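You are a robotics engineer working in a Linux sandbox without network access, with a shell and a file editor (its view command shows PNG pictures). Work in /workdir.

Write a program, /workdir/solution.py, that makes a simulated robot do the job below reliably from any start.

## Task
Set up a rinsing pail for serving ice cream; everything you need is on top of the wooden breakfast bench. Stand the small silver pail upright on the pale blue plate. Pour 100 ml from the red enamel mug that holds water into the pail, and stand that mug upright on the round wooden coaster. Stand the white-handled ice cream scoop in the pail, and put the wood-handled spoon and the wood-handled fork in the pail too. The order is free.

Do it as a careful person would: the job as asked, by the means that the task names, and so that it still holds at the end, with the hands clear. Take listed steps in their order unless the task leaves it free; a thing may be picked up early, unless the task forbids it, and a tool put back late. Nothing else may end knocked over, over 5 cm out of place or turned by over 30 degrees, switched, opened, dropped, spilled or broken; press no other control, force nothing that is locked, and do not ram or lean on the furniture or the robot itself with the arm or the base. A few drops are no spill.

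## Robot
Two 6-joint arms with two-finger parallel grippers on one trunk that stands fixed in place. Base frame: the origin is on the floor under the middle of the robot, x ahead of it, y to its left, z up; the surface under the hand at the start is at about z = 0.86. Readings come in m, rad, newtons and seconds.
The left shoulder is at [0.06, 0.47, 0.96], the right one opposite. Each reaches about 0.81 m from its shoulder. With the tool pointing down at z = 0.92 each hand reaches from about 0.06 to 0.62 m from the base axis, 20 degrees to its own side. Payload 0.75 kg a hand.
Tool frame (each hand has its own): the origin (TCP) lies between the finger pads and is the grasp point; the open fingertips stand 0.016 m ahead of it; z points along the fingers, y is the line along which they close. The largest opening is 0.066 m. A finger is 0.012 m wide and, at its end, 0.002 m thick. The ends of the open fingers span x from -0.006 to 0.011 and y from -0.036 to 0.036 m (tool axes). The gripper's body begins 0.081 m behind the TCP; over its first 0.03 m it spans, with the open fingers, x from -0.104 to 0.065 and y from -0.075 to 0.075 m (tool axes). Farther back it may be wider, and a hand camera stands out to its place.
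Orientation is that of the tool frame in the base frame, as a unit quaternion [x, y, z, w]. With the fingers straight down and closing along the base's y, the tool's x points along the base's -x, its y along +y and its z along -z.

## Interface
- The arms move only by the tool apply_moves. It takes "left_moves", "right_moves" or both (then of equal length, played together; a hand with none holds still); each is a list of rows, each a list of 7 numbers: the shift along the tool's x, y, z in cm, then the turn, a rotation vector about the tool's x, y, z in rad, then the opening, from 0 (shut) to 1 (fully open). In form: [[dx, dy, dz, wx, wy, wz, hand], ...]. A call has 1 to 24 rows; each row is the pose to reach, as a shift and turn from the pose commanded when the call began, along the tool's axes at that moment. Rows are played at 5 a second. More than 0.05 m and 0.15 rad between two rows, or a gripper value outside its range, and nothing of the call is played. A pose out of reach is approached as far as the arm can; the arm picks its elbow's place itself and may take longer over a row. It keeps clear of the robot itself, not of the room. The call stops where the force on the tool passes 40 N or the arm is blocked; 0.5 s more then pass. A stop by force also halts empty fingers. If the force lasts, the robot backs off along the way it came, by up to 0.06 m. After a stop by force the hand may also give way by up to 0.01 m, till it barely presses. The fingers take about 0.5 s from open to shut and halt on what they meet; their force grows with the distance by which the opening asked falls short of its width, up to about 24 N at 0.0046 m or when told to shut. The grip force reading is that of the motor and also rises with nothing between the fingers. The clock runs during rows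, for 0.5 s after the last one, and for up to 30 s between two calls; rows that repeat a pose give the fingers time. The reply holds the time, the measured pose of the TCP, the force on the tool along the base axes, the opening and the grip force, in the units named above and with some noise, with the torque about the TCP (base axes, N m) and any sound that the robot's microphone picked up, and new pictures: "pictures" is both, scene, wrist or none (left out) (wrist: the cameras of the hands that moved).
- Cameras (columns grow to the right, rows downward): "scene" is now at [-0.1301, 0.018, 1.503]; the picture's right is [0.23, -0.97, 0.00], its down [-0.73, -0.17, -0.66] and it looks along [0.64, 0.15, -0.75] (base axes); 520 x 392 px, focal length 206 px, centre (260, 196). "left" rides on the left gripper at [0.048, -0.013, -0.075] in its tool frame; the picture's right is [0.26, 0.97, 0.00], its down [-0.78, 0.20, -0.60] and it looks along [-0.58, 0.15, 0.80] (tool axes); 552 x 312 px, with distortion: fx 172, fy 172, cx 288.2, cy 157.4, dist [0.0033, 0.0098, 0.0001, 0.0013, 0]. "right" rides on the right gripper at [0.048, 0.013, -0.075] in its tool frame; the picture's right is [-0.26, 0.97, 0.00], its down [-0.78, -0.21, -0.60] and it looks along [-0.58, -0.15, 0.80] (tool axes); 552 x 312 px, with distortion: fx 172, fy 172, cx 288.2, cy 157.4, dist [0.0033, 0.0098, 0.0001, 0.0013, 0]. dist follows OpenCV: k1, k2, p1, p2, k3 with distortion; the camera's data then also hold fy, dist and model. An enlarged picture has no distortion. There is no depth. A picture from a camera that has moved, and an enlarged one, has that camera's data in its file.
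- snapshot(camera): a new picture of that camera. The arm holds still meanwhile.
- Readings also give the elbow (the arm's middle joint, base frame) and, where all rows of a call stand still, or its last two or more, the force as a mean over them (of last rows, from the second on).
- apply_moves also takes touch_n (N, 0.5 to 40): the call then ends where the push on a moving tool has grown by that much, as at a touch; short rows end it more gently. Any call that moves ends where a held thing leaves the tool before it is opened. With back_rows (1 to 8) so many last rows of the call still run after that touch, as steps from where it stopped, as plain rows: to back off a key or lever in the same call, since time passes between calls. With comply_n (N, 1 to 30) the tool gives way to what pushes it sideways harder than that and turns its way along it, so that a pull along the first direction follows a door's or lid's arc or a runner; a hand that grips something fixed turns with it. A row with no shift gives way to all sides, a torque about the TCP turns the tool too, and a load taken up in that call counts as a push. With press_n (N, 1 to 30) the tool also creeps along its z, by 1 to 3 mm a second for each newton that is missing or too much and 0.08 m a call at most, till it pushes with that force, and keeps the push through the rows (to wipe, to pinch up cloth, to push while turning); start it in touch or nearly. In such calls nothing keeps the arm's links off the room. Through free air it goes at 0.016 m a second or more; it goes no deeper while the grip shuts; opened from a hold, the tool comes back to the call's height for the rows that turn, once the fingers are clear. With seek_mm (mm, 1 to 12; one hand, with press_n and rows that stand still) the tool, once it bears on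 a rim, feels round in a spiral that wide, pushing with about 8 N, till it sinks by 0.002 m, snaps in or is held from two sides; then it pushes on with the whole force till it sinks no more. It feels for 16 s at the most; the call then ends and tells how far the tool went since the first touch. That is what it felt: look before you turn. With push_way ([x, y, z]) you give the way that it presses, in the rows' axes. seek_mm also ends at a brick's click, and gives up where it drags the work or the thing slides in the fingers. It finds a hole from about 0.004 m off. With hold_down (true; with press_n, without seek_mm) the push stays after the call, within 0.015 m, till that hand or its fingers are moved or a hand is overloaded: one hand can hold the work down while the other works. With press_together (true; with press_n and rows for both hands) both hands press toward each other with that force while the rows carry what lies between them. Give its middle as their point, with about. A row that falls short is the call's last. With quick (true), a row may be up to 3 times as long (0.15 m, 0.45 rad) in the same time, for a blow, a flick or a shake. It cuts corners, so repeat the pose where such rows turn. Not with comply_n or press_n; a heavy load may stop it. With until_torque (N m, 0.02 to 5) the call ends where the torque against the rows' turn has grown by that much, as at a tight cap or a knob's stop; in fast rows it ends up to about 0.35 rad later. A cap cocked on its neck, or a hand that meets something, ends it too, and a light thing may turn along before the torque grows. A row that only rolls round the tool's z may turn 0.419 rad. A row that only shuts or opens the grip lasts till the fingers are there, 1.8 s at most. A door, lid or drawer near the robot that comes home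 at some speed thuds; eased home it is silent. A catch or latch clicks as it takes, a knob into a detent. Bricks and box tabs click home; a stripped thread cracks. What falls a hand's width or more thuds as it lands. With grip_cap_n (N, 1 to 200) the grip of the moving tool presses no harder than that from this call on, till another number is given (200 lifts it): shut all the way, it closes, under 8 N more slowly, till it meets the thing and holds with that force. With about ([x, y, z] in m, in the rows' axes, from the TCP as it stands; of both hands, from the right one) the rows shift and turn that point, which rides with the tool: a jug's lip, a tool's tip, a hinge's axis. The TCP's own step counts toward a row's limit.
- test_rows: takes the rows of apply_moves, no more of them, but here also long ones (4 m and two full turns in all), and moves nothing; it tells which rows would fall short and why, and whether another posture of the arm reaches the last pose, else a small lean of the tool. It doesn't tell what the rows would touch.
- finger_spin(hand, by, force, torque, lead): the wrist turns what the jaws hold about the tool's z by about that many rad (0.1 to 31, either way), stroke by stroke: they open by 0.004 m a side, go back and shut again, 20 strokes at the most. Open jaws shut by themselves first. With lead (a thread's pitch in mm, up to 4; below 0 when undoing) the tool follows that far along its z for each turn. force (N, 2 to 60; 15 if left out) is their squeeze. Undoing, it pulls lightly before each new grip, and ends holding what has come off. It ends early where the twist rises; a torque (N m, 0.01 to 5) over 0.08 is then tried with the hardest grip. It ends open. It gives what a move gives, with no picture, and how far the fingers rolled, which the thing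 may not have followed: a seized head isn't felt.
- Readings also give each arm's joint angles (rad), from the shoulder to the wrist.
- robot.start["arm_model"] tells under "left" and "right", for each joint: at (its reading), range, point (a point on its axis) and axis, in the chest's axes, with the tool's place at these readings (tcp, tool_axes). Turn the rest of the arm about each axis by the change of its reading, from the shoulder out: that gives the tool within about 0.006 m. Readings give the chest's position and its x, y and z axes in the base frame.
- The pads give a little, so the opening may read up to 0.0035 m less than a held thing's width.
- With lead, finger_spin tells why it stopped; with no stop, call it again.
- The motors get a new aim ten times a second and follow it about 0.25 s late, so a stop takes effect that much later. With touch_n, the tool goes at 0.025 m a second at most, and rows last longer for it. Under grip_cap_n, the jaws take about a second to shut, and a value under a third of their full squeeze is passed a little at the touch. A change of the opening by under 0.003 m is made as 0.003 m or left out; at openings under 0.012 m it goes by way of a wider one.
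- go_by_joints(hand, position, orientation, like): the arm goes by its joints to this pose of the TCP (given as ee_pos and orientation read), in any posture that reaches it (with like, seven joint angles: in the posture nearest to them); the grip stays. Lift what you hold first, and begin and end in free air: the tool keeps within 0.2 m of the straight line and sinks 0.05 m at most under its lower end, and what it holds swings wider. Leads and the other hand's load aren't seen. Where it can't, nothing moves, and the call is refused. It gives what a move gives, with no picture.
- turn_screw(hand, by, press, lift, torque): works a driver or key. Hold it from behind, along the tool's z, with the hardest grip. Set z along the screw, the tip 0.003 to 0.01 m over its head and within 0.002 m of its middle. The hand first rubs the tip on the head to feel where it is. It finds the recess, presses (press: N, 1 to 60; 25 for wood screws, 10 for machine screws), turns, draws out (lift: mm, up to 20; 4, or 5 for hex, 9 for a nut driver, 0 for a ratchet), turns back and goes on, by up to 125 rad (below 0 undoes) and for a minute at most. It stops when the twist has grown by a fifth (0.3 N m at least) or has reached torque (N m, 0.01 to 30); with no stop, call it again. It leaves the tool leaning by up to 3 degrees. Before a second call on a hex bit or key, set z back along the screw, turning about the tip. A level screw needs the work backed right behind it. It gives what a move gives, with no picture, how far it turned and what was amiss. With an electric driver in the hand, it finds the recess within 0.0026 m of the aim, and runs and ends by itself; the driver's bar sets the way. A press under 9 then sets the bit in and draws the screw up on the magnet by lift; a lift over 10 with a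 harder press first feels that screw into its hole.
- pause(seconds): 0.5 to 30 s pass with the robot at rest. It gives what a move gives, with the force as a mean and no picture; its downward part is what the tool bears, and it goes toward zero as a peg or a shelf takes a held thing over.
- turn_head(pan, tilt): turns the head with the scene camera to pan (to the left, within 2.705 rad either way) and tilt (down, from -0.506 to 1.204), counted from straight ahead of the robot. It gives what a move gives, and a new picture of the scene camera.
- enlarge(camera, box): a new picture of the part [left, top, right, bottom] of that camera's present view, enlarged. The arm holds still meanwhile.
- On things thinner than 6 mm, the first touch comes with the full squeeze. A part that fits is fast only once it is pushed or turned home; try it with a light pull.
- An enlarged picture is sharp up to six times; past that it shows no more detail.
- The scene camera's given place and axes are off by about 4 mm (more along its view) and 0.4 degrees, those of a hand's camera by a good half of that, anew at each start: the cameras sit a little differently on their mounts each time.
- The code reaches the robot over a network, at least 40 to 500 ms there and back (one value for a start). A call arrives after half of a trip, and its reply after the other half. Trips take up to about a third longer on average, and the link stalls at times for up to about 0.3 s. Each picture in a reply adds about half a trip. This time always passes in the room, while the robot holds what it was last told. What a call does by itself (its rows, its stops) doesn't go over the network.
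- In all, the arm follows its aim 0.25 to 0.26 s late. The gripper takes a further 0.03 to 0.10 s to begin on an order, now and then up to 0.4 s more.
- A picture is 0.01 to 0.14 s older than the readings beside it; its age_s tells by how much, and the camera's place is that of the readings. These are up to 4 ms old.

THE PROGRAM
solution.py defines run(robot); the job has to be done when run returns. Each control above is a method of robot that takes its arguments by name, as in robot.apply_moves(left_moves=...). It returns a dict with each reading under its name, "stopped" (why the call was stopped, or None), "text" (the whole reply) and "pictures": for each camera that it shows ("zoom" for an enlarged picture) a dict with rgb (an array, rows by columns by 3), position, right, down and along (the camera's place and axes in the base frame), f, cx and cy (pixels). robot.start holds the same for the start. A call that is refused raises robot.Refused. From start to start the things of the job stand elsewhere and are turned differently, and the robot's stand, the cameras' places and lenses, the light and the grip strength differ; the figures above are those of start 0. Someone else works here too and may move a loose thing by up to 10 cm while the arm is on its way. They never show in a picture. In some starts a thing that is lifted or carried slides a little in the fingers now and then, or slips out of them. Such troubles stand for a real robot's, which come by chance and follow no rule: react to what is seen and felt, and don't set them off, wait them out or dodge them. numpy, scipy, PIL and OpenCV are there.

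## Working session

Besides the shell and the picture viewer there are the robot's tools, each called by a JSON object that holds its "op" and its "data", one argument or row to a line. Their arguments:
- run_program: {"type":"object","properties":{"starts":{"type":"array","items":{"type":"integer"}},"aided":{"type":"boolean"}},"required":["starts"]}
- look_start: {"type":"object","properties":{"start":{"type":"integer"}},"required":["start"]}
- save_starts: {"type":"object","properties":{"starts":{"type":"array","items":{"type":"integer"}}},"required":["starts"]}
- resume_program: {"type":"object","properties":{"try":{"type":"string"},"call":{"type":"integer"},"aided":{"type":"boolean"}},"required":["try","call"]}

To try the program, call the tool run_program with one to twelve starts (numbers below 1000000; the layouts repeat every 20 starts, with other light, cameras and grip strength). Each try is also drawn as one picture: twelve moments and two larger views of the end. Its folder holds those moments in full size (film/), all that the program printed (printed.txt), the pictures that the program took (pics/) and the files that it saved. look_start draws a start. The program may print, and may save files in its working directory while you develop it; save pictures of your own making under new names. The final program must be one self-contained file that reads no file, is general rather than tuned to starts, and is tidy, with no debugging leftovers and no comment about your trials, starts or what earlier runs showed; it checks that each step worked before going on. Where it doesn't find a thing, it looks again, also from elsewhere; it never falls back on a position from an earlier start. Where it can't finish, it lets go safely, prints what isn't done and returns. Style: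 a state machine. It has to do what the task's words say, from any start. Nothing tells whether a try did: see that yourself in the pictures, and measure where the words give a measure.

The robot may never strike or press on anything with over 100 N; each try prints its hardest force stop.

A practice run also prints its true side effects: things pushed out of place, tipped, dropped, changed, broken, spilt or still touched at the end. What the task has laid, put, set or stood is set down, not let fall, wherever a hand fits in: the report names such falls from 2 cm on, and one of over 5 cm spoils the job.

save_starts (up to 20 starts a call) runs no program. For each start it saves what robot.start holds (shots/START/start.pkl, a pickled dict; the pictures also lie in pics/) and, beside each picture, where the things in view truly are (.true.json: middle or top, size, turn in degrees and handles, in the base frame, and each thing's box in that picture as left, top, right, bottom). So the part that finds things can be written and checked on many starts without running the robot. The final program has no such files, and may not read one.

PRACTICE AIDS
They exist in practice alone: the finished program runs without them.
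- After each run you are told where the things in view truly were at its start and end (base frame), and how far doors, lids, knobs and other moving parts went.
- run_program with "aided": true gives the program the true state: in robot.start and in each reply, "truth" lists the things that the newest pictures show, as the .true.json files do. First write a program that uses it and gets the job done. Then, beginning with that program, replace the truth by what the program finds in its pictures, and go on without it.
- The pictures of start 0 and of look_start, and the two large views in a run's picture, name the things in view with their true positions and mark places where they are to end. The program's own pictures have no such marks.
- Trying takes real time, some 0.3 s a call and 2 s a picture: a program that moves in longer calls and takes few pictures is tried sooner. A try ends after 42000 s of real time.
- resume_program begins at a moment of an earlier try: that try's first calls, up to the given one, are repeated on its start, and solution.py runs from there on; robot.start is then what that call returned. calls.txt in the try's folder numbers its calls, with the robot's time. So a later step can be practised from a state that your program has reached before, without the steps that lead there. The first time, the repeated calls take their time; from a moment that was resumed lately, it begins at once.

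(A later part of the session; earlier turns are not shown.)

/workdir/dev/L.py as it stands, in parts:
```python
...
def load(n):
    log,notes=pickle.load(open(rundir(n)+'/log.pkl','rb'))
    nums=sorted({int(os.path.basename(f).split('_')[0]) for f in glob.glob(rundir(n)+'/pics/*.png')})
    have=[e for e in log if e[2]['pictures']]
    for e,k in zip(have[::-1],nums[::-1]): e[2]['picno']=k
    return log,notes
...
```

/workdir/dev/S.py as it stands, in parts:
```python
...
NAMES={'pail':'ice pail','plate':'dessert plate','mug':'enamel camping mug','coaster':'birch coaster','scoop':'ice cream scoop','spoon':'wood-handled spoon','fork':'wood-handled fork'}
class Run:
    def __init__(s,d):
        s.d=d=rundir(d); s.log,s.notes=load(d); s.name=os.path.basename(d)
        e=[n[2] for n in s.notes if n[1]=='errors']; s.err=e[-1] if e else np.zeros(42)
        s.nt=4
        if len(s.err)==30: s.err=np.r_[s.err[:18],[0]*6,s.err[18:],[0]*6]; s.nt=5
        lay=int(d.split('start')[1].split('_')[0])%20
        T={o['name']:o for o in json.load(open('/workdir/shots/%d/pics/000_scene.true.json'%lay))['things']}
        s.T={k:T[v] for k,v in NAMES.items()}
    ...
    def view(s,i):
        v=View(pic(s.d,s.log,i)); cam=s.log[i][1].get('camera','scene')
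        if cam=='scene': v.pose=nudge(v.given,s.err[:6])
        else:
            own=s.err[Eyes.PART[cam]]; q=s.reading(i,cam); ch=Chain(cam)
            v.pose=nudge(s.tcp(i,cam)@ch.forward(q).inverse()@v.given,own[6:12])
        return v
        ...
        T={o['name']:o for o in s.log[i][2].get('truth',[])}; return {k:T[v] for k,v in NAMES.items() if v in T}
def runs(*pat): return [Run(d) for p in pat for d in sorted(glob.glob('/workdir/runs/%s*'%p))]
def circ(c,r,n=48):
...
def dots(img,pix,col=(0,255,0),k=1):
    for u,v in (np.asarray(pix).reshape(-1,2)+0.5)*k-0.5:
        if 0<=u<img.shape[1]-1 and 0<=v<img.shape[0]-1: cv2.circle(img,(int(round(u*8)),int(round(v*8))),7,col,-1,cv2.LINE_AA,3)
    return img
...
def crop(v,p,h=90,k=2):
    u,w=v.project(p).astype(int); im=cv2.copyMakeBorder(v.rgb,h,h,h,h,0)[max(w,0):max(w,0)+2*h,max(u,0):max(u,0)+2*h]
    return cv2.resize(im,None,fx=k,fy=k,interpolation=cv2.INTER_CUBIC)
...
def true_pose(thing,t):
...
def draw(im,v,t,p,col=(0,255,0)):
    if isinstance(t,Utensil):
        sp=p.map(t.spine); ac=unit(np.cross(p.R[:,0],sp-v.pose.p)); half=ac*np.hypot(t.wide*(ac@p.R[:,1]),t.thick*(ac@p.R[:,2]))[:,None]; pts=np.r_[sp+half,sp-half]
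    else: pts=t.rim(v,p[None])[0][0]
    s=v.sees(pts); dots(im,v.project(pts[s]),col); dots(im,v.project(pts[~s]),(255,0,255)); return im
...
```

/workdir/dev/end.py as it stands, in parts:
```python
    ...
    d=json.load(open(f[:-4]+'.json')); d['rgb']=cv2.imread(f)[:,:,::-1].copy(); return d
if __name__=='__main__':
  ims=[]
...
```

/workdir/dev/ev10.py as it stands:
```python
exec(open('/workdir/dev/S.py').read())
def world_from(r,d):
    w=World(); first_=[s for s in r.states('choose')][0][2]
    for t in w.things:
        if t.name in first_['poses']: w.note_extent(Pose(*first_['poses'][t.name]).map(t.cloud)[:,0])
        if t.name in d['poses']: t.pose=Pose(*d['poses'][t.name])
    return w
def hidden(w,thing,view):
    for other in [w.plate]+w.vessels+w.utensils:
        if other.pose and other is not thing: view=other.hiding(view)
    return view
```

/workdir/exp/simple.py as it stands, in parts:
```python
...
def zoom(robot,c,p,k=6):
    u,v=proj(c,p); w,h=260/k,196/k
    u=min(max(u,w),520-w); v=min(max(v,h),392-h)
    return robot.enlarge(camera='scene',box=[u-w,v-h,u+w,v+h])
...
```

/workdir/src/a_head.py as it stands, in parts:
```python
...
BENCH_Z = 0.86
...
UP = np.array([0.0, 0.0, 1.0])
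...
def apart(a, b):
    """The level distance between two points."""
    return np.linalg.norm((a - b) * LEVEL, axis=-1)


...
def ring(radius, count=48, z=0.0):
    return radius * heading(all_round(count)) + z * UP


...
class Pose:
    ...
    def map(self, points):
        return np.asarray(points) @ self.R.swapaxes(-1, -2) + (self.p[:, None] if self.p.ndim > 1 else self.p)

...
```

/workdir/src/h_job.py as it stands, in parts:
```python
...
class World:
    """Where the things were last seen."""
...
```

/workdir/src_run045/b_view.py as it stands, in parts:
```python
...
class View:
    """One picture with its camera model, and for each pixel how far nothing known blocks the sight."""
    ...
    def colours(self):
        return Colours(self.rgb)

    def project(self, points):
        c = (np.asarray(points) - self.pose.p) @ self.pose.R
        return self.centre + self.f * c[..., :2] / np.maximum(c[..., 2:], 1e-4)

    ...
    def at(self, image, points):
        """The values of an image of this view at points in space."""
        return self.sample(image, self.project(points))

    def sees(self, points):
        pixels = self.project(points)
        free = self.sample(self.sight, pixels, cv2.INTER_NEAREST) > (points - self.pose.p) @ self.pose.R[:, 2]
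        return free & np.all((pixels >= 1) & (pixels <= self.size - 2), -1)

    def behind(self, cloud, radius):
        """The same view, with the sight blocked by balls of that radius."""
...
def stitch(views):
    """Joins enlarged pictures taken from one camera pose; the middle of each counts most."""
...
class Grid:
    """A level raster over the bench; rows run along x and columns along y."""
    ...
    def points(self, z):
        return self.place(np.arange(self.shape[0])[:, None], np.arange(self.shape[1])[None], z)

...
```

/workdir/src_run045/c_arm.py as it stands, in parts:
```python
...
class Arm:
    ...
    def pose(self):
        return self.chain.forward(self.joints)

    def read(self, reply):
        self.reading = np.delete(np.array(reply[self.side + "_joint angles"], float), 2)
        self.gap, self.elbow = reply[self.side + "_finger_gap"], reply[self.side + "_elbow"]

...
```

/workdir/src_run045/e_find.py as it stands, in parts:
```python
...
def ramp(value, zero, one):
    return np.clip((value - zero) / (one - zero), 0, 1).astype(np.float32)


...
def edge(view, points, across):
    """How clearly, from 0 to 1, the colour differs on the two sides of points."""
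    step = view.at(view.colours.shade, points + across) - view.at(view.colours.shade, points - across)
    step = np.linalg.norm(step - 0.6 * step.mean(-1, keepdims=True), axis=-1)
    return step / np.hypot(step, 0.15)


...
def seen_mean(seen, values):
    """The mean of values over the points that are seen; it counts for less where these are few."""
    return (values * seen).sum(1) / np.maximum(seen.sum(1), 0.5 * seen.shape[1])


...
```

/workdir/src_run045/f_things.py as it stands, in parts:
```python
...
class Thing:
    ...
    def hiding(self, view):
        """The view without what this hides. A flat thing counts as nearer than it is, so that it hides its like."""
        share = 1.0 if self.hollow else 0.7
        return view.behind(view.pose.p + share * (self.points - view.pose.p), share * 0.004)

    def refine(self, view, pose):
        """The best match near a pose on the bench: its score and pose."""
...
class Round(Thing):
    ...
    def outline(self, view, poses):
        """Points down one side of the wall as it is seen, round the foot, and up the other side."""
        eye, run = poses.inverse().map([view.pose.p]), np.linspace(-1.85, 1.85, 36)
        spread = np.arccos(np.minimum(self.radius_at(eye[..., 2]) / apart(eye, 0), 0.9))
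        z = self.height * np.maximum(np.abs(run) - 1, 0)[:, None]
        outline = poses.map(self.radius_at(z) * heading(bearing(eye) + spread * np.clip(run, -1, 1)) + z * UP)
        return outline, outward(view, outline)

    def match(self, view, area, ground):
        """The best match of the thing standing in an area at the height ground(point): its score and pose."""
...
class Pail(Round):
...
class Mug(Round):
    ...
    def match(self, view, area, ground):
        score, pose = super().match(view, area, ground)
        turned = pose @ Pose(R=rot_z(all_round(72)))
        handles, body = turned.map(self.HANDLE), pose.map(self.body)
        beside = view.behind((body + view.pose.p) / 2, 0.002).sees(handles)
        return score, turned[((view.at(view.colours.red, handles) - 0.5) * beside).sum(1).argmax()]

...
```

View /tmp/a.png

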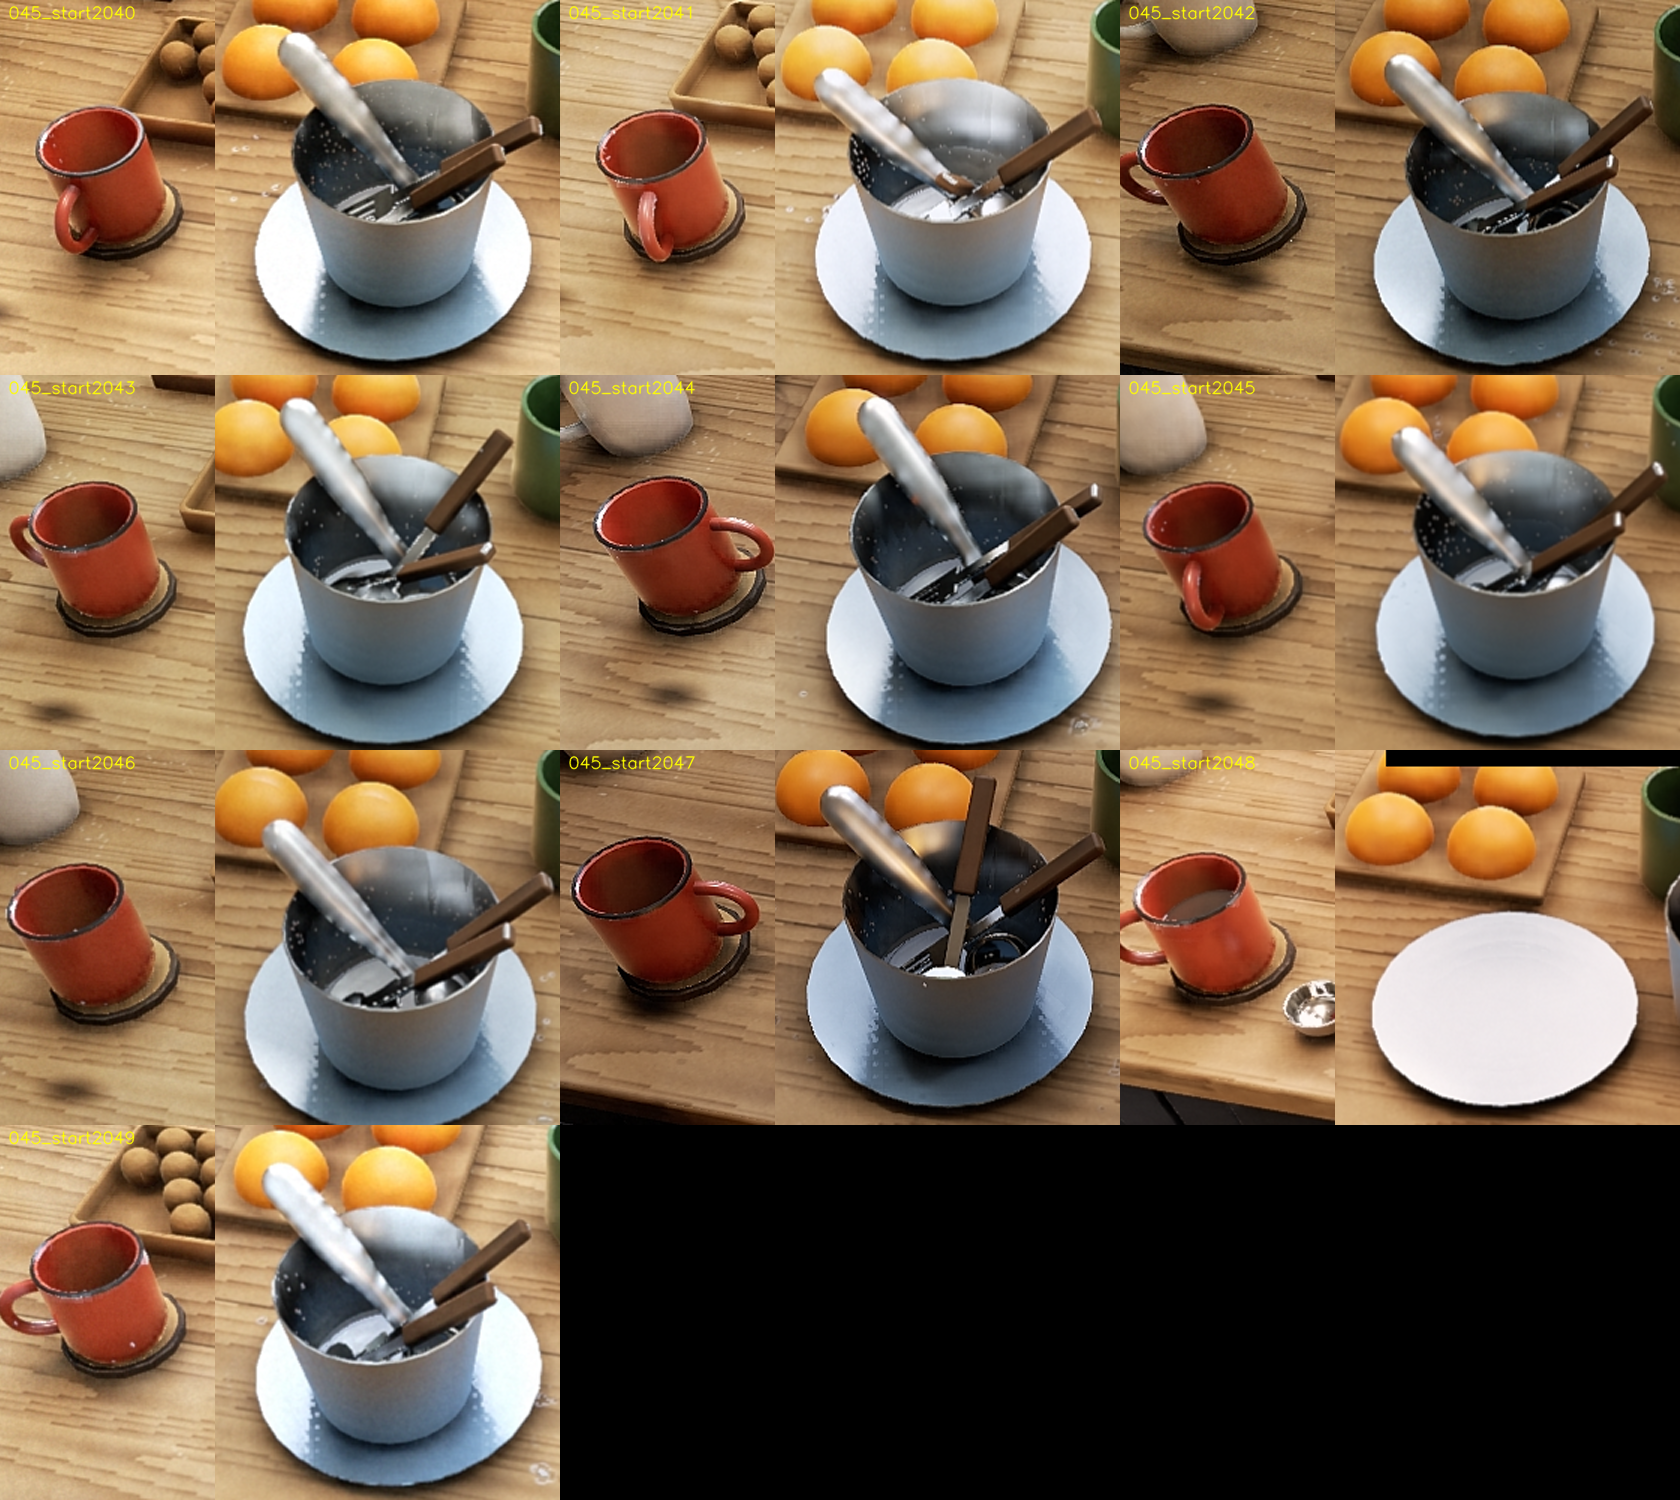

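```bash
cd /workdir && ls runs/045_start2041 runs/045_start2041/film && cat runs/045_start2041/printed.txt | tail -20; cat > /tmp/z.py <<'E'
exec(open('/workdir/dev/S.py').read())
d='/workdir/runs/045_start2041'
F=sorted(glob.glob(d+'/film/*'))
print([(os.path.basename(f),cv2.imread(f).shape) for f in F[-3:]])
def load_pic(f):
    d=json.load(open(f[:-4]+'.json')); d['rgb']=cv2.imread(f)[:,:,::-1].copy(); return d
Z=[f for f in sorted(glob.glob(d+'/pics/*zoom.png')) if abs(json.load(open(f[:-4]+'.json'))['f']-760)<8][-4:]
v=stitch([View(load_pic(f)) for f in Z])
T={o['name']:np.array(o['centre']) for o in json.load(open('/workdir/shots/1/pics/000_scene.true.json'))['things']}
a=crop(v,T['dessert plate']+.07*UP,125,3)
ims=[a]+[cv2.resize(cv2.imread(f)[:,:,::-1],(1000,750)) for f in F[-2:]]
cv2.imwrite('/tmp/a.png',np.vstack([np.hstack([ims[0],np.zeros((750,1250,3),np.uint8)]),np.hstack(ims[1:])])[:,:,::-1])
E
python3 /tmp/z.py
```

```text
runs/045_start2041:
calls.txt
film
film.png
pics
printed.txt
solution.py

runs/045_start2041/film:
00_0s.png
01_19s.png
02_42s.png
03_72s.png
04_99s.png
05_129s.png
06_153s.png
07_193s.png
08_243s.png
09_310s.png
10_399s.png
11_482s.png
Setback in approach: the spoon has been moved
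The rinsing pail is set up, with about 96 ml of water.
[('09_310s.png', (400, 640, 3)), ('10_399s.png', (400, 640, 3)), ('11_482s.png', (400, 640, 3))]
```

View /tmp/a.png

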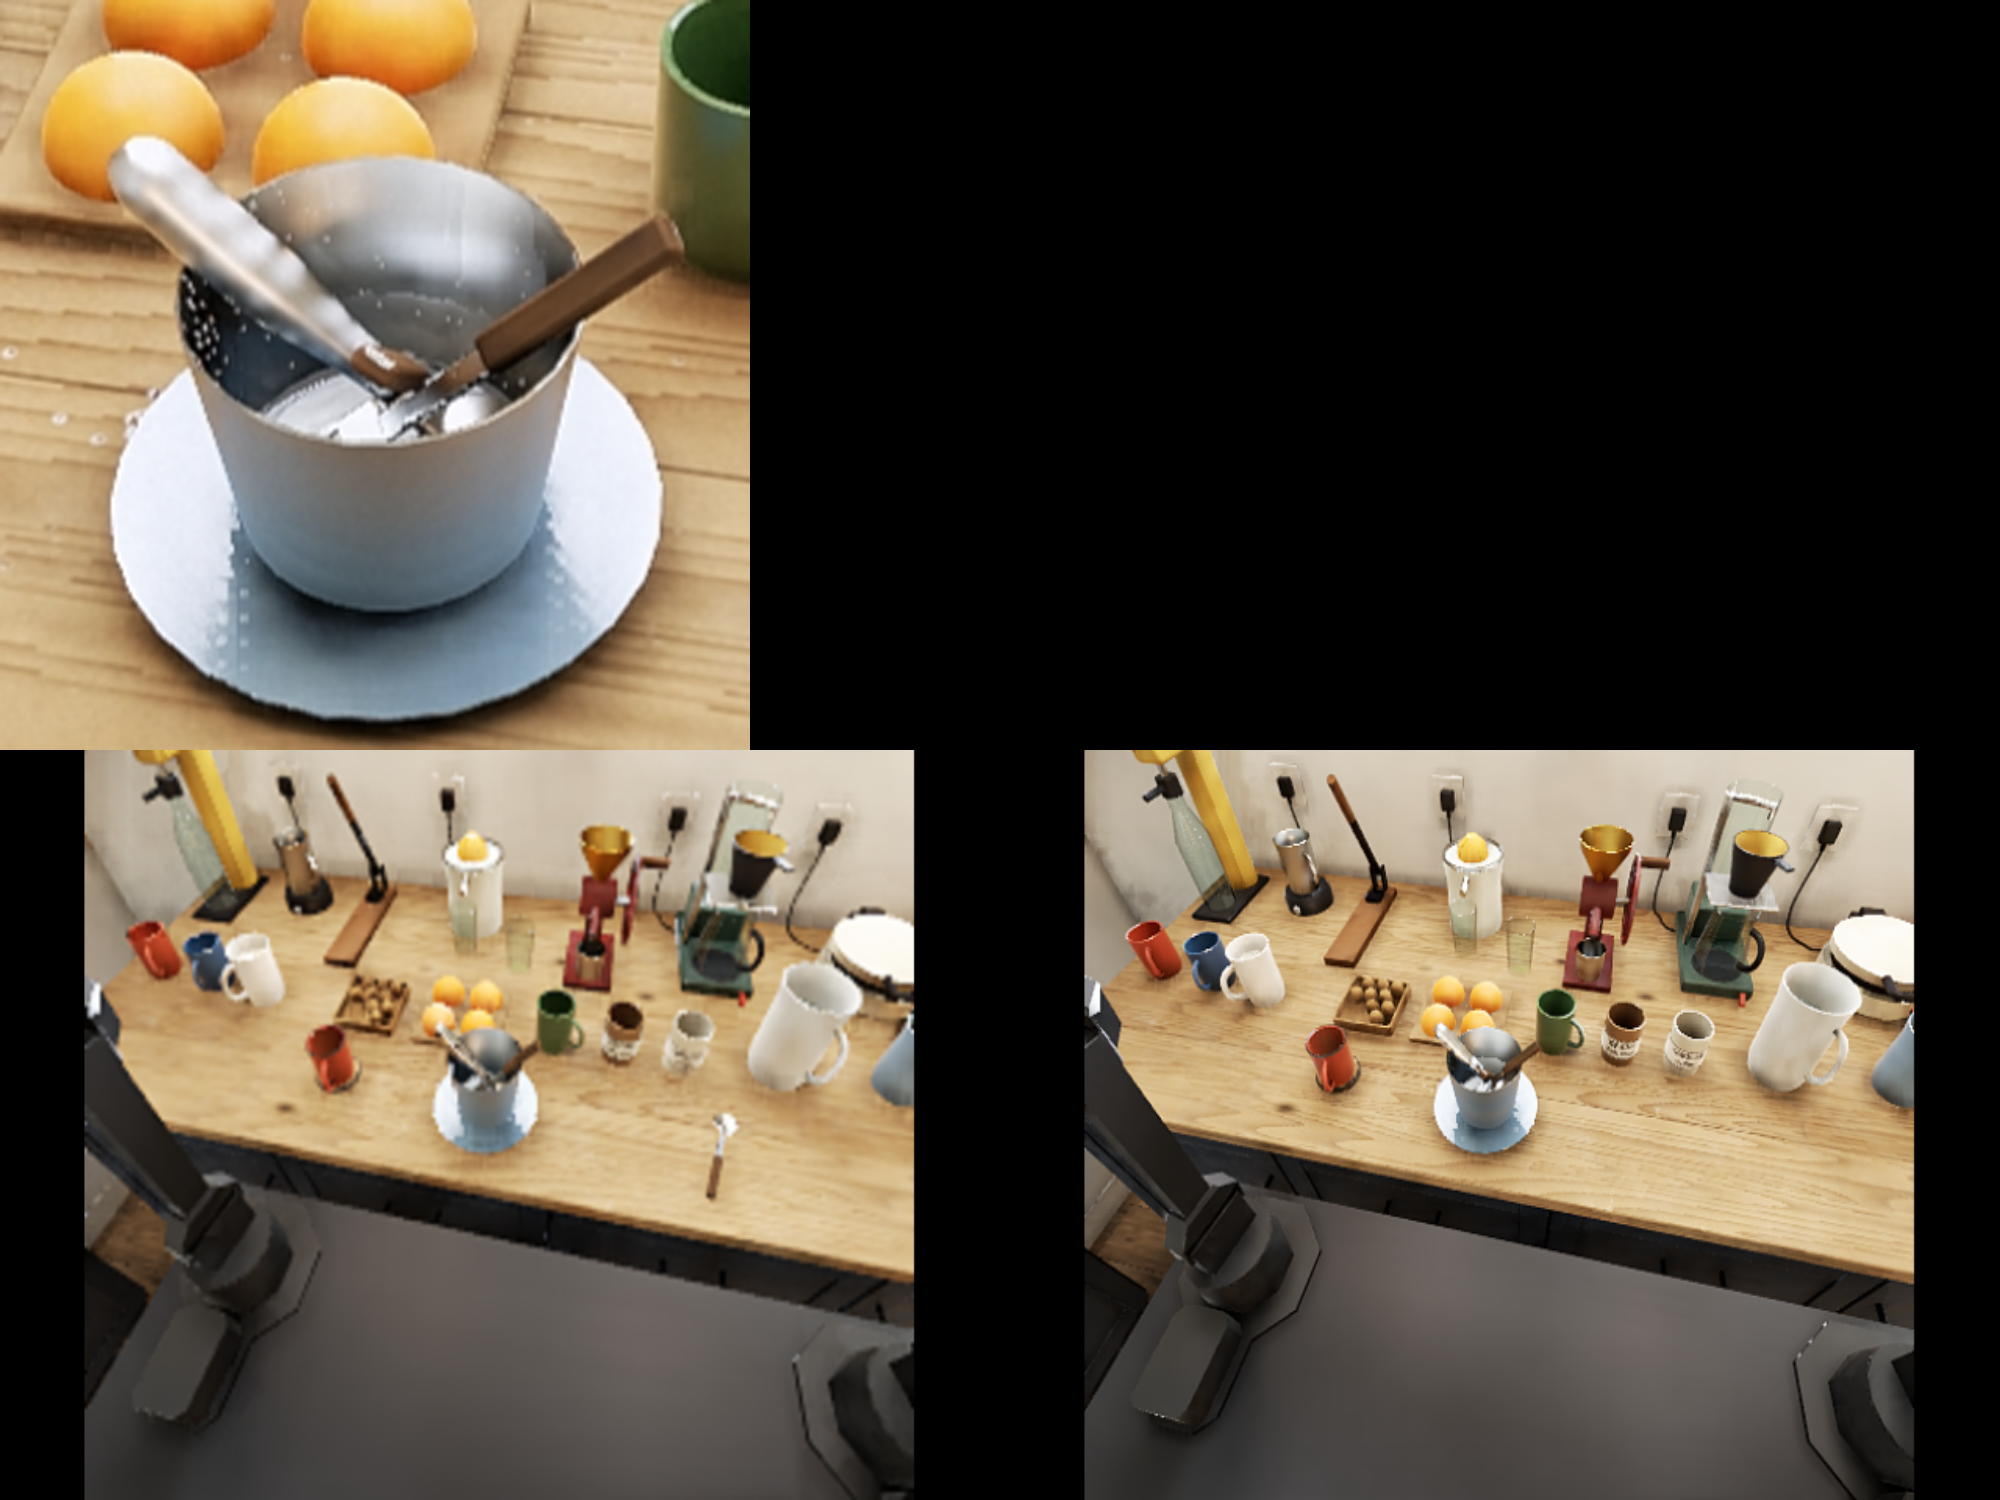

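```bash
cd /workdir && export OMP_NUM_THREADS=1 OPENBLAS_NUM_THREADS=1 && cat src/d_eyes.py && cat > dev/ev15.py <<'E'
# first surveys of all runs: terms of the pail's score at the true place
exec(open('/workdir/dev/S.py').read())
def load_pic(f):
    d=json.load(open(f[:-4]+'.json')); d['rgb']=cv2.imread(f)[:,:,::-1].copy(); return d
def surveys(d):
    F=[f for f in sorted(glob.glob(d+'/pics/*zoom.png')) if abs(json.load(open(f[:-4]+'.json'))['f']-760)<8]
    return [F[k:k+4] for k in range(0,len(F)-3,4)]
def sv(F): return stitch([View(load_pic(f)) for f in F])
def truth0(d):
    lay=int(d.split('start')[1].split('_')[0])%20
    T={o['name']:o for o in json.load(open('/workdir/shots/%d/pics/000_scene.true.json'%lay))['things']}
    return {k:T[v] for k,v in NAMES.items()}
def dirs(pats):
    out={}
    for p in pats:
        for d in sorted(glob.glob('/workdir/runs/%s*'%p)):
            if len(surveys(d))>=2: out[d.split('start')[1]]=d
    return list(out.values())
if __name__=='__main__':
  A=[]
  for d in dirs(sys.argv[1:]):
    v=sv(surveys(d)[0]); t=Pail(); p=true_pose(t,truth0(d)['pail']); s,p=t.refine(v,p); P=p[None]
    rim,outl=(seen_mean(v.sees(c),edge(v,c,0.0014*o))[0] for c,o in (t.rim(v,P),t.outline(v,P)))
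    g=[v.at(v.colours.grey,P.map(ring(k*t.radius,30,t.height))).mean() for k in (0.85,0.8,0.6,0.4,0.2)]
    A.append([s,rim,outl]+g); print(os.path.basename(d),np.round(A[-1],2),flush=True)
  A=np.array(A); print('min',A.min(0).round(2),'p5',np.percentile(A,5,0).round(2),'med',np.median(A,0).round(2))
E
python3 dev/ev15.py 02[4-9] 03 04 | sort -k2 | head -40
```

```text
# ---------------------------------------------------------------- looking and calibrating

def wood_grain(rgb, valid):
    """The bench's grain with even contrast, and where there is wood to show it."""
    red, green, blue = np.moveaxis(blur(rgb, 1.0), -1, 0)
    wood = valid & (red > 70) & (red > 1.15 * blue) & (green > blue) & (green > 0.5 * red)
    wood = cv2.erode(wood.astype(np.uint8), disc(3)).astype(np.float32)
    shade = np.log(rgb[..., 1:].mean(-1) + 10) * wood
    fine, coarse = (blur(shade, s) / (blur(wood, s) + 1e-4) for s in (1.0, 3.5))
    detail = (fine - coarse) * wood
    return (detail / np.sqrt(blur(detail ** 2, 6) + 0.004 ** 2)).astype(np.float32), wood


def match_patches(reference, grain, wood, reach, half=18):
    """Cells of one grain picture and the cells of the reference that look the same."""
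    pairs, edge = [], half + reach
    for r in range(edge, grain.shape[0] - edge, 14):
        for c in range(edge, grain.shape[1] - edge, 14):
            patch = np.s_[r - half:r + half + 1, c - half:c + half + 1]
            if wood[patch].mean() < 0.75:
                continue
            s = cv2.matchTemplate(reference[r - edge:r + edge + 1, c - edge:c + edge + 1], grain[patch], cv2.TM_CCORR)
            i, j = np.unravel_index(s.argmax(), s.shape)
            if s[i, j] > 0.3 * grain[patch].size and 0 < i < 2 * reach and 0 < j < 2 * reach:
                pairs.append((r, c, r + i - reach + vertex(*s[i - 1:i + 2, j]),
                              c + j - reach + vertex(*s[i, j - 1:j + 2])))
    return np.array(pairs).reshape(-1, 4).T


def vertex(before, peak, after):
    """Where the parabola through three evenly spaced values has its top."""
    return 0.5 * (after - before) / np.maximum(2 * peak - before - after, 1e-9)


def on_bench(camera, rays):
    d = rays @ camera.R.T
    return (camera.p + d * (BENCH_Z - camera.p[2]) / d[:, 2:])[:, :2]


def nudge(pose, error):
    return pose @ Pose(error[..., :3], rot(error[..., 3:]))


class Eyes:
    """Takes pictures, and calibrates cameras and joints by the wood grain that all cameras see."""

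    HEAD = (0.2, 0.9)
    POSTURES = np.array([[-0.15, -0.05, 1.55, -0.45, 1.95, -1.25], [0.95, -0.8, 2.35, -0.9, 1.35, -1.0],
                         [1.0, 0.35, 1.15, -0.75, 1.95, -1.95], [0.7, 0.1, 1.6, 0.95, 0.9, 1.3],
                         [-0.15, -0.05, 1.5, 0.15, 2.0, 0.85]])
    SCENE_SPREAD = [0.004, 0.004, 0.01, 0.005, 0.005, 0.005]
    JOINT_SPREAD = [0.012, 0.005, 0.008, 0.035, 0.022, 0.045]
    HAND_SPREAD = [0.002, 0.002, 0.003, 0.003, 0.003, 0.003]
    MOUNT_SPREAD = [0.002, 0.002, 0.001, 0.005, 0.005, 0.001]
    SPREAD = np.array(SCENE_SPREAD + 2 * (JOINT_SPREAD + HAND_SPREAD + MOUNT_SPREAD))
    PART = {"left": slice(6, 24), "right": slice(24, 42)}

    def __init__(self, robot, arms):
        self.robot, self.arms = robot, arms
        self.errors = np.zeros(len(self.SPREAD))
        self.ties, self.bench, self.frame = [], None, None
        self.random = np.random.default_rng(0)

    def scene_view(self, picture):
        view = View(picture)
        view.pose = nudge(view.given, self.errors[:6])
        return view

    def hand_camera(self, arm, reading, given, errors):
        offsets, camera, mount = errors[self.PART[arm.side]].reshape(3, 6)
        tool = Chain(arm.side, mount).forward(reading + offsets)
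        return nudge(tool @ arm.nominal.forward(reading).inverse() @ given, camera)

    def enlarged(self, camera, frame, point, focal):
        half = frame.size / 2 * frame.f / focal
        middle = np.clip(frame.project(point), half, frame.size - half)
        return self.robot.enlarge(camera=camera, box=np.r_[middle - half, middle + half].tolist())["pictures"]["zoom"]

    def hand_view(self, arm, point=None, focal=None):
        """A picture of a hand's camera; enlarged to that focal length round a point if one is given."""
        arm.wait(0.5)
        view = View(self.robot.snapshot(camera=arm.side)["pictures"][arm.side])
        view.pose = self.hand_camera(arm, arm.reading, view.given, self.errors)
        if focal:
            view = View(self.enlarged(arm.side, view, point, focal))
            view.pose = self.hand_camera(arm, arm.reading, view.given, self.errors)
        return view

    def turn_head(self, pan, tilt):
        self.frame = self.scene_view(self.robot.turn_head(pan=pan, tilt=tilt)["pictures"]["scene"])

    def close_up(self, point, focal):
        """A picture of the scene camera, enlarged to that focal length round a point."""
        return self.scene_view(self.enlarged("scene", self.frame, point, focal))

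    def survey(self):
        """One wide, sharp picture of the bench as far as the arms reach."""
        return stitch([self.close_up([0.385, y, BENCH_Z], 760) for y in (0.6, 0.22, -0.1, -0.4)])

    def unblocked(self, view):
        """The view without what the arms hide."""
        return self.arms[0].blocking(self.arms[1].blocking(view))

    def lookouts(self, arm, point):
        """Tool poses from which the hand's camera looks down on a point past the fingers, and how aslant it looks."""
        start = self.robot.start
        tool = Pose(start[arm.side + "_ee_pos"], Rotation.from_quat(start[arm.side + "_orientation"]).as_matrix())
        side, tilt, roll = combinations(all_round(12), (0.1, 0.3, 0.5, 0.7), all_round(12)).T
        camera = Pose(point, rot_z(side) @ rot_y(math.pi - tilt) @ rot_z(roll)) @ Pose(-0.3 * UP, rot_x(-0.38))
        return camera @ View(start["pictures"][arm.side]).pose.inverse() @ tool, tilt

    def tie_points(self, view, tcp):
        """Rays of a hand picture and the places on the surveyed bench that they show."""
        ahead = view.at_height(view.project(tcp), BENCH_Z) - tcp
        x, y = tcp[:2] + 0.7 * np.clip(ahead[:2], -0.1, 0.1)
        grid = Grid(x - 0.17, x + 0.17, y - 0.2, y + 0.2, 0.001)
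        reference = wood_grain(*grid.plan(self.bench, BENCH_Z))[0]
        given, error, spread = view.pose, np.zeros(6), np.repeat([0.012, 0.06], 3)

        def moved(e):
            return given.turned(rot(e[3:]), tcp).shifted(e[:3])

        def miss(e):
            return (on_bench(moved(e), rays) - places[:, :2]) / (0.0006, 0.0012)

        for reach in (36, 8, 3):
            r, c, true_r, true_c = match_patches(reference, *wood_grain(*grid.plan(view, BENCH_Z)), reach)
            if len(r) < 25:
                return None
            rays = (grid.place(r, c, BENCH_Z) - view.pose.p) @ view.pose.R
            places = grid.place(true_r, true_c, BENCH_Z)
            if not error.any():
                now = miss(error)
                slope = np.stack([(miss(1e-5 * e) - now) / 1e-5 for e in np.eye(6)], -1)
                guesses = []
                for trio in self.random.integers(len(r), size=(400, 3)):
                    J = slope[trio].reshape(-1, 6)
                    guesses.append(-np.linalg.solve(J.T @ J + np.diag(4 / spread ** 2), J.T @ now[trio].ravel()))
                error = max(guesses, key=lambda e: np.exp(-(miss(e) ** 2).sum(1) / 18).sum())
            error = least_squares(lambda e: np.r_[miss(e).ravel(), e / spread], error, loss="cauchy",
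                                  f_scale=1.5, x_scale=spread).x
            view.pose = moved(error)
        good = np.flatnonzero(np.linalg.norm(miss(error), axis=1) < 2)
        if len(good) < max(35, 0.85 * len(rays)):
            return None
        good = self.random.permutation(good)[:40]
        return rays[good], places[good]

    def calibrate(self, arm):
        """Adds what a hand's camera sees now to the calibration. False if it saw too little wood."""
        view = self.hand_view(arm)
        points = self.tie_points(view, arm.pose.p)
        if points is None:
            return False
        scene, (rays, places) = self.bench, points
        self.ties.append((arm, arm.reading, view.given, rays, scene.given, scene.pose.inverse().map(places)))

        def misses(errors):
            parts = [on_bench(self.hand_camera(a, reading, hand, errors), hand_rays)
                     - on_bench(nudge(head, errors[:6]), head_rays)
                     for a, reading, hand, hand_rays, head, head_rays in self.ties]
            return np.r_[np.concatenate(parts).ravel() / 0.0012, errors / self.SPREAD]

        self.errors = least_squares(misses, self.errors, x_scale=self.SPREAD, loss="soft_l1", f_scale=3, max_nfev=12).x
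        for each in self.arms:
            each.offsets, _, mount = self.errors[self.PART[each.side]].reshape(3, 6)
            each.chain = Chain(each.side, mount)
        scene.pose = nudge(scene.given, self.errors[:6])
        return True
min [0.39 0.72 0.46 0.3  0.32 0.5  0.62 0.26] p5 [0.69 0.83 0.52 0.56 0.59 0.77 0.83 0.69] med [0.77 0.88 0.59 0.81 0.85 0.96 1.   1.  ]
045_start2048 [0.39 0.87 0.55 0.3  0.32 0.5  0.62 0.48]
042_start2033 [0.58 0.87 0.6  0.43 0.45 0.77 1.   1.  ]
034_start2017 [0.61 0.72 0.53 0.98 0.95 0.97 1.   1.  ]
030_start1118 [0.69 0.89 0.46 0.96 0.95 0.98 1.   1.  ]
029_start1104 [0.7  0.86 0.51 0.72 0.76 0.98 1.   1.  ]
033_start2004 [0.71 0.82 0.56 0.58 0.6  0.79 0.97 0.96]
039_start2024 [0.71 0.84 0.56 0.54 0.58 0.65 0.85 0.81]
044_start2032 [0.71 0.88 0.55 0.88 0.91 0.96 1.   1.  ]
042_start2038 [0.72 0.84 0.51 0.96 1.   1.   1.   1.  ]
033_start2000 [0.72 0.89 0.55 0.78 0.78 0.7  0.81 0.26]
037_start1106 [0.73 0.86 0.52 0.95 0.93 0.96 0.95 0.9 ]
031_start1100 [0.74 0.83 0.59 0.87 0.89 0.9  0.97 1.  ]
033_start2001 [0.74 0.89 0.56 0.75 0.78 0.99 1.   1.  ]
044_start2039 [0.74 0.9  0.53 0.92 0.91 0.97 1.   1.  ]
034_start2011 [0.74 0.91 0.56 0.9  0.92 0.93 0.95 0.97]
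044_start2034 [0.75 0.86 0.56 0.9  0.89 0.98 1.   1.  ]
031_start1116 [0.75 0.87 0.57 0.75 0.85 1.   1.   1.  ]
034_start2018 [0.75 0.89 0.54 0.87 0.89 0.97 1.   1.  ]
039_start2028 [0.76 0.83 0.62 0.66 0.69 0.96 1.   1.  ]
034_start2014 [0.76 0.85 0.58 0.63 0.6  0.82 0.91 0.91]
045_start2041 [0.76 0.86 0.58 0.62 0.68 0.91 0.99 1.  ]
045_start2045 [0.76 0.86 0.59 0.77 0.85 0.98 1.   0.98]
030_start1101 [0.76 0.86 0.63 0.91 0.99 1.   1.   1.  ]
035_start2016 [0.76 0.87 0.54 0.88 0.95 0.95 0.99 1.  ]
045_start2046 [0.76 0.87 0.56 0.9  0.91 0.98 0.99 0.97]
037_start1121 [0.76 0.87 0.57 0.8  0.84 0.97 1.   1.  ]
042_start2037 [0.76 0.88 0.58 0.72 0.71 0.99 1.   1.  ]
045_start2040 [0.76 0.89 0.54 0.73 0.76 0.81 0.85 0.8 ]
039_start2020 [0.76 0.89 0.54 0.84 0.89 0.97 1.   1.  ]
031_start1123 [0.76 0.89 0.57 0.88 0.9  0.99 0.99 1.  ]
045_start2044 [0.76 0.91 0.53 0.87 0.86 0.92 0.97 0.94]
044_start2021 [0.76 0.91 0.56 0.96 0.94 0.99 1.   1.  ]
045_start2043 [0.77 0.86 0.61 0.88 0.92 1.   1.   1.  ]
039_start2023 [0.77 0.86 0.61 0.92 0.9  0.98 1.   1.  ]
030_start1109 [0.77 0.86 0.64 0.97 0.96 1.   1.   1.  ]
038_start1103 [0.77 0.87 0.59 0.81 0.82 0.94 0.93 0.96]
039_start2022 [0.77 0.87 0.59 0.84 0.91 1.   1.   1.  ]
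038_start2010 [0.77 0.88 0.56 0.8  0.85 0.93 1.   1.  ]
029_start1102 [0.77 0.88 0.59 0.88 0.92 1.   1.   1.  ]
```

```bash
cd /workdir && export OMP_NUM_THREADS=1 OPENBLAS_NUM_THREADS=1 && cat dev/ev12.py && cat > dev/ev16.py <<'E'
# variants of the pail's grey term: true and false scores in first surveys; bench edge
__name__='x'; exec(open('/workdir/dev/ev15.py').read())
def variant(ks,top):
    class P(Pail):
        def score(self, view, poses, slack):
            rim, outline = (seen_mean(view.sees(curve), edge(view, curve, slack * out)) for curve, out in (self.rim(view, poses), self.outline(view, poses)))
            inside = poses.map(np.concatenate([ring(k * self.radius, 30, self.height) for k in ks]))
            grey = seen_mean(view.sees(inside), view.at(view.colours.grey, inside))
            share = 0.3 * (apart(view.pose.p, poses.p[0]) > 3 * self.radius)
            return rim ** (1 - share) * outline ** share * ramp(grey, 0, top)
    return P()
V=[variant([.8],.6),variant([.8,.5],.6),variant([.8,.5],.5),variant([.55],.6),variant([.8,.5],.4)]
if sys.argv[0].endswith('ev16.py'):
  A=[]
  for d in dirs(sys.argv[1:]):
    v=sv(surveys(d)[0]); T=truth0(d); w=World()
    for t in w.mats: t.pose=t.refine(v,true_pose(t,T[t.name]))[1]
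    row=[]
    for t in V:
        u=w.plate.hiding(v); s,p=t.match(u,w.AREA,w.ground); ok=apart(p.p,true_pose(t,T['pail']).p)<.02
        t.pose=p if ok else true_pose(t,T['pail'])
        f,fp=t.match(u.behind((t.points+v.pose.p)/2,0.006),w.AREA,w.ground); row+=[s*ok,f]
    pts=Grid(0.12,0.4,-0.3,0.4,0.004).points(BENCH_Z); e=pts[np.argmax((v.at(v.colours.wood,pts)*v.sees(pts)).mean(1)>0.5),0,0]
    front=min(true_pose(t,T[t.name]).map(t.cloud)[:,0].mean() for t in w.things)
    A.append(row+[e,front-e]); print(os.path.basename(d),np.round(A[-1],2),fp.p[:2].round(2),flush=True)
  A=np.array(A); print('min',A.min(0).round(2),'\nmax',A.max(0).round(2),'\nmed',np.median(A,0).round(2))
E
(python3 dev/ev16.py 033 034 024 > /tmp/o1 &  python3 dev/ev16.py 039 042 045 > /tmp/o2; wait); cat /tmp/o1 /tmp/o2
```

```text
# usage: ev12.py RUNS : has_moved scores (old place, best place)
exec(open('/workdir/dev/ev10.py').read())
ims=[]
for r in runs(*sys.argv[1:]):
    out=[]
    for st in r.states('has_moved'):
        i=st[0]+1; d=st[2]; w=world_from(r,d); r.err=d['errors']; T={t.name:t for t in w.things}; thing=T[d['thing']]
        pouring=[s for s in r.states() if s[0]<=st[0] and s[1] in('pour','carry')][-1][1]=='pour'
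        goal=w.plate if thing is w.pail else w.coaster if thing is w.mug and not pouring else w.pail
        load=copy.copy(thing); load.pose=r.tcp(i,d['arm'])@Pose(*d['hold'])
        v=load.hiding(r.mview(i)); seen=v.sees(goal.top+ring(goal.radius)).mean(); h=w.without_others(goal,v)
        s0,p0=goal.refine(h,goal.pose); s1,p1=goal.match(h,around(goal.top,.12),w.ground)
        out.append('%s>%s %.2f/%.2f old %.2f(%d) best %.2f(%d)'%(thing.name[:3],goal.name[:3],seen,h.sees(goal.top+ring(goal.radius)).mean(),s0,1e3*apart(p0.p,goal.pose.p),s1,1e3*apart(p1.p,goal.pose.p)))
        if apart(p1.p,goal.pose.p)>.009 and s1>goal.enough-.1:
            im=shade(h); draw(im,h,goal,p0,(0,255,255)); draw(im,h,goal,p1); ims.append(text(im,r.name+out[-1]))
    print(r.name[-4:],' | '.join(out))
if ims: sheet(ims[:6],3)
033_start2000 [0.77 0.36 0.77 0.3  0.77 0.36 0.77 0.26 0.77 0.44 0.24 0.05] [0.54 0.7 ]
033_start2001 [0.77 0.22 0.77 0.18 0.77 0.22 0.77 0.19 0.77 0.28 0.24 0.04] [0.55 0.01]
033_start2002 [0.8  0.4  0.8  0.38 0.8  0.45 0.8  0.42 0.8  0.46 0.23 0.04] [0.54 0.06]
033_start2003 [0.79 0.23 0.79 0.29 0.79 0.35 0.79 0.37 0.79 0.44 0.22 0.07] [ 0.54 -0.03]
033_start2004 [0.73 0.21 0.75 0.18 0.75 0.21 0.75 0.26 0.75 0.27 0.19 0.03] [0.24 0.44]
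033_start2005 [0.79 0.18 0.79 0.19 0.79 0.23 0.79 0.28 0.79 0.29 0.23 0.05] [0.55 0.01]
033_start2006 [0.79 0.24 0.79 0.19 0.79 0.23 0.79 0.27 0.79 0.3  0.18 0.04] [ 0.21 -0.14]
033_start2007 [0.8  0.21 0.8  0.22 0.8  0.27 0.8  0.21 0.8  0.34 0.17 0.06] [0.48 0.01]
033_start2008 [0.8  0.27 0.8  0.29 0.8  0.35 0.8  0.34 0.8  0.44 0.27 0.08] [0.2  0.33]
033_start2009 [0.82 0.17 0.82 0.17 0.82 0.2  0.82 0.23 0.82 0.25 0.18 0.06] [0.49 0.06]
034_start2010 [0.77 0.17 0.77 0.22 0.77 0.27 0.77 0.3  0.77 0.34 0.18 0.06] [0.49 0.01]
034_start2011 [0.79 0.23 0.79 0.16 0.79 0.2  0.79 0.22 0.79 0.25 0.28 0.06] [0.33 0.31]
034_start2012 [0.76 0.45 0.76 0.45 0.76 0.46 0.76 0.44 0.76 0.46 0.28 0.05] [0.19 0.28]
034_start2013 [0.78 0.13 0.78 0.15 0.78 0.18 0.78 0.14 0.78 0.22 0.18 0.05] [0.5  0.01]
034_start2014 [0.76 0.13 0.76 0.18 0.76 0.22 0.76 0.22 0.76 0.27 0.18 0.08] [ 0.5  -0.04]
034_start2015 [0.81 0.15 0.81 0.18 0.81 0.21 0.81 0.22 0.81 0.26 0.18 0.08] [0.49 0.01]
034_start2016 [0.76 0.2  0.76 0.27 0.76 0.32 0.76 0.38 0.76 0.4  0.23 0.05] [0.54 0.01]
034_start2017 [0.   0.41 0.   0.41 0.   0.41 0.   0.41 0.   0.48 0.22 0.08] [0.51 0.06]
034_start2018 [0.76 0.13 0.76 0.18 0.76 0.22 0.76 0.24 0.76 0.28 0.22 0.09] [0.53 0.01]
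034_start2019 [0.79 0.23 0.79 0.2  0.79 0.24 0.79 0.25 0.79 0.31 0.23 0.03] [ 0.54 -0.04]
min [0.   0.13 0.   0.15 0.   0.18 0.   0.14 0.   0.22 0.17 0.03] 
max [0.82 0.45 0.82 0.45 0.82 0.46 0.82 0.44 0.82 0.48 0.28 0.09] 
med [0.78 0.22 0.78 0.2  0.78 0.24 0.78 0.26 0.78 0.3  0.22 0.06]
039_start2020 [0.76 0.24 0.76 0.28 0.76 0.34 0.76 0.33 0.76 0.43 0.23 0.06] [0.54 0.01]
039_start2021 [0.78 0.19 0.78 0.22 0.78 0.27 0.78 0.24 0.78 0.34 0.24 0.04] [0.55 0.  ]
039_start2022 [0.77 0.41 0.77 0.41 0.77 0.41 0.77 0.41 0.77 0.41 0.23 0.04] [0.53 0.74]
039_start2023 [0.77 0.22 0.77 0.17 0.77 0.2  0.77 0.15 0.77 0.26 0.23 0.07] [ 0.54 -0.04]
039_start2024 [0.71 0.37 0.75 0.28 0.75 0.34 0.75 0.3  0.75 0.41 0.18 0.03] [0.48 0.74]
039_start2025 [0.78 0.39 0.78 0.34 0.78 0.41 0.78 0.37 0.78 0.51 0.24 0.05] [0.54 0.01]
039_start2026 [0.81 0.16 0.81 0.27 0.81 0.33 0.81 0.31 0.81 0.41 0.18 0.05] [0.49 0.01]
039_start2027 [0.82 0.14 0.82 0.18 0.82 0.21 0.82 0.2  0.82 0.26 0.18 0.05] [0.49 0.01]
039_start2028 [0.76 0.43 0.76 0.43 0.76 0.43 0.76 0.43 0.76 0.49 0.28 0.07] [0.22 0.34]
039_start2029 [0.82 0.29 0.82 0.34 0.82 0.41 0.82 0.4  0.82 0.51 0.18 0.06] [0.49 0.06]
042_start2030 [0.8  0.16 0.8  0.24 0.8  0.28 0.8  0.33 0.8  0.36 0.19 0.06] [0.5  0.01]
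042_start2031 [0.8  0.23 0.8  0.17 0.8  0.19 0.8  0.23 0.8  0.27 0.28 0.06] [0.31 0.33]
042_start2032 [0.77 0.15 0.77 0.09 0.77 0.11 0.77 0.12 0.77 0.15 0.28 0.05] [0.4  0.19]
042_start2033 [0.59 0.19 0.79 0.16 0.79 0.19 0.79 0.15 0.79 0.24 0.18 0.06] [ 0.49 -0.19]
042_start2034 [0.76 0.16 0.76 0.22 0.76 0.27 0.76 0.28 0.76 0.34 0.18 0.08] [ 0.5  -0.04]
042_start2035 [0.78 0.16 0.78 0.23 0.78 0.28 0.78 0.32 0.78 0.35 0.18 0.08] [0.5  0.01]
042_start2036 [0.77 0.41 0.77 0.39 0.77 0.41 0.77 0.41 0.77 0.42 0.23 0.05] [0.54 0.  ]
042_start2037 [0.77 0.12 0.77 0.13 0.77 0.16 0.77 0.18 0.77 0.2  0.24 0.06] [0.54 0.05]
042_start2038 [0.73 0.21 0.73 0.28 0.73 0.34 0.73 0.34 0.73 0.42 0.24 0.07] [0.55 0.01]
042_start2039 [0.76 0.22 0.76 0.21 0.76 0.24 0.76 0.23 0.76 0.32 0.24 0.03] [ 0.55 -0.04]
045_start2040 [0.77 0.17 0.77 0.13 0.77 0.16 0.77 0.2  0.77 0.2  0.23 0.06] [0.53 0.01]
045_start2041 [0.77 0.17 0.77 0.16 0.77 0.19 0.77 0.17 0.77 0.24 0.23 0.05] [0.54 0.01]
045_start2042 [0.81 0.36 0.81 0.26 0.81 0.32 0.81 0.26 0.81 0.4  0.23 0.04] [0.52 0.74]
045_start2043 [0.78 0.32 0.78 0.34 0.78 0.4  0.78 0.37 0.78 0.51 0.22 0.07] [ 0.53 -0.04]
045_start2044 [0.78 0.26 0.78 0.24 0.78 0.29 0.78 0.3  0.78 0.36 0.18 0.03] [0.49 0.05]
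045_start2045 [0.76 0.39 0.76 0.34 0.76 0.39 0.76 0.34 0.76 0.46 0.23 0.05] [0.55 0.01]
045_start2046 [0.76 0.19 0.76 0.25 0.76 0.3  0.76 0.31 0.76 0.39 0.17 0.05] [0.49 0.01]
045_start2047 [0.83 0.15 0.83 0.14 0.83 0.17 0.83 0.18 0.83 0.21 0.2  0.04] [0.51 0.01]
045_start2048 [0.4  0.28 0.58 0.25 0.7  0.3  0.71 0.26 0.77 0.37 0.28 0.07] [0.21 0.35]
045_start2049 [0.78 0.26 0.78 0.33 0.78 0.4  0.78 0.35 0.78 0.45 0.19 0.05] [0.5  0.06]
min [0.4  0.12 0.58 0.09 0.7  0.11 0.71 0.12 0.73 0.15 0.17 0.03] 
max [0.83 0.43 0.83 0.43 0.83 0.43 0.83 0.43 0.83 0.51 0.28 0.08] 
med [0.77 0.22 0.77 0.24 0.77 0.29 0.77 0.3  0.77 0.36 0.23 0.05]
```

```bash
cd /workdir && export OMP_NUM_THREADS=1 OPENBLAS_NUM_THREADS=1 && cat runs/034_start2017/printed.txt && cat > /tmp/z.py <<'E'
exec(open('/workdir/dev/ev16.py').read())
ims=[]
for d in ['034_start2017','045_start2048','034_start2012']:
    d='/workdir/runs/'+d
    v=sv(surveys(d)[0]); T=truth0(d); w=World(); im=v.rgb.copy()
    for t in w.mats: t.pose=t.refine(v,true_pose(t,T[t.name]))[1]
    t=V[2]; u=w.plate.hiding(v); s,p=t.match(u,w.AREA,w.ground); print(s,p.p,true_pose(t,T['pail']).p)
    draw(im,v,t,p); draw(im,v,t,true_pose(t,T['pail']),(0,0,255))
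    t.pose=p; f,fp=t.match(u.behind((t.points+v.pose.p)/2,0.006),w.AREA,w.ground); draw(im,u,t,fp,(255,0,0))
    pts=Grid(0.12,0.4,-0.3,0.4,0.004).points(BENCH_Z); k=np.argmax((v.at(v.colours.wood,pts)*v.sees(pts)).mean(1)>0.5)
    dots(im,v.project(np.array([[pts[k,0,0],y,BENCH_Z] for y in np.arange(-.6,.8,.01)])),(0,255,255))
    ims.append(im)
h=min(i.shape[0] for i in ims); wd=min(i.shape[1] for i in ims)
cv2.imwrite('/tmp/a.png',np.vstack([i[:h,:wd] for i in ims])[:,:,::-1])
E
python3 /tmp/z.py
```

```text
Setback in approach: the pail has been moved
The rinsing pail is set up, with about 99 ml of water.
0.7315788932939264 [0.4098 0.0278 0.86  ] [0.43 0.02 0.86]
0.6970068619788123 [0.4774 0.0263 0.86  ] [0.48 0.02 0.86]
0.7632134615448939 [ 0.4792 -0.08    0.86  ] [ 0.48 -0.08  0.86]
```

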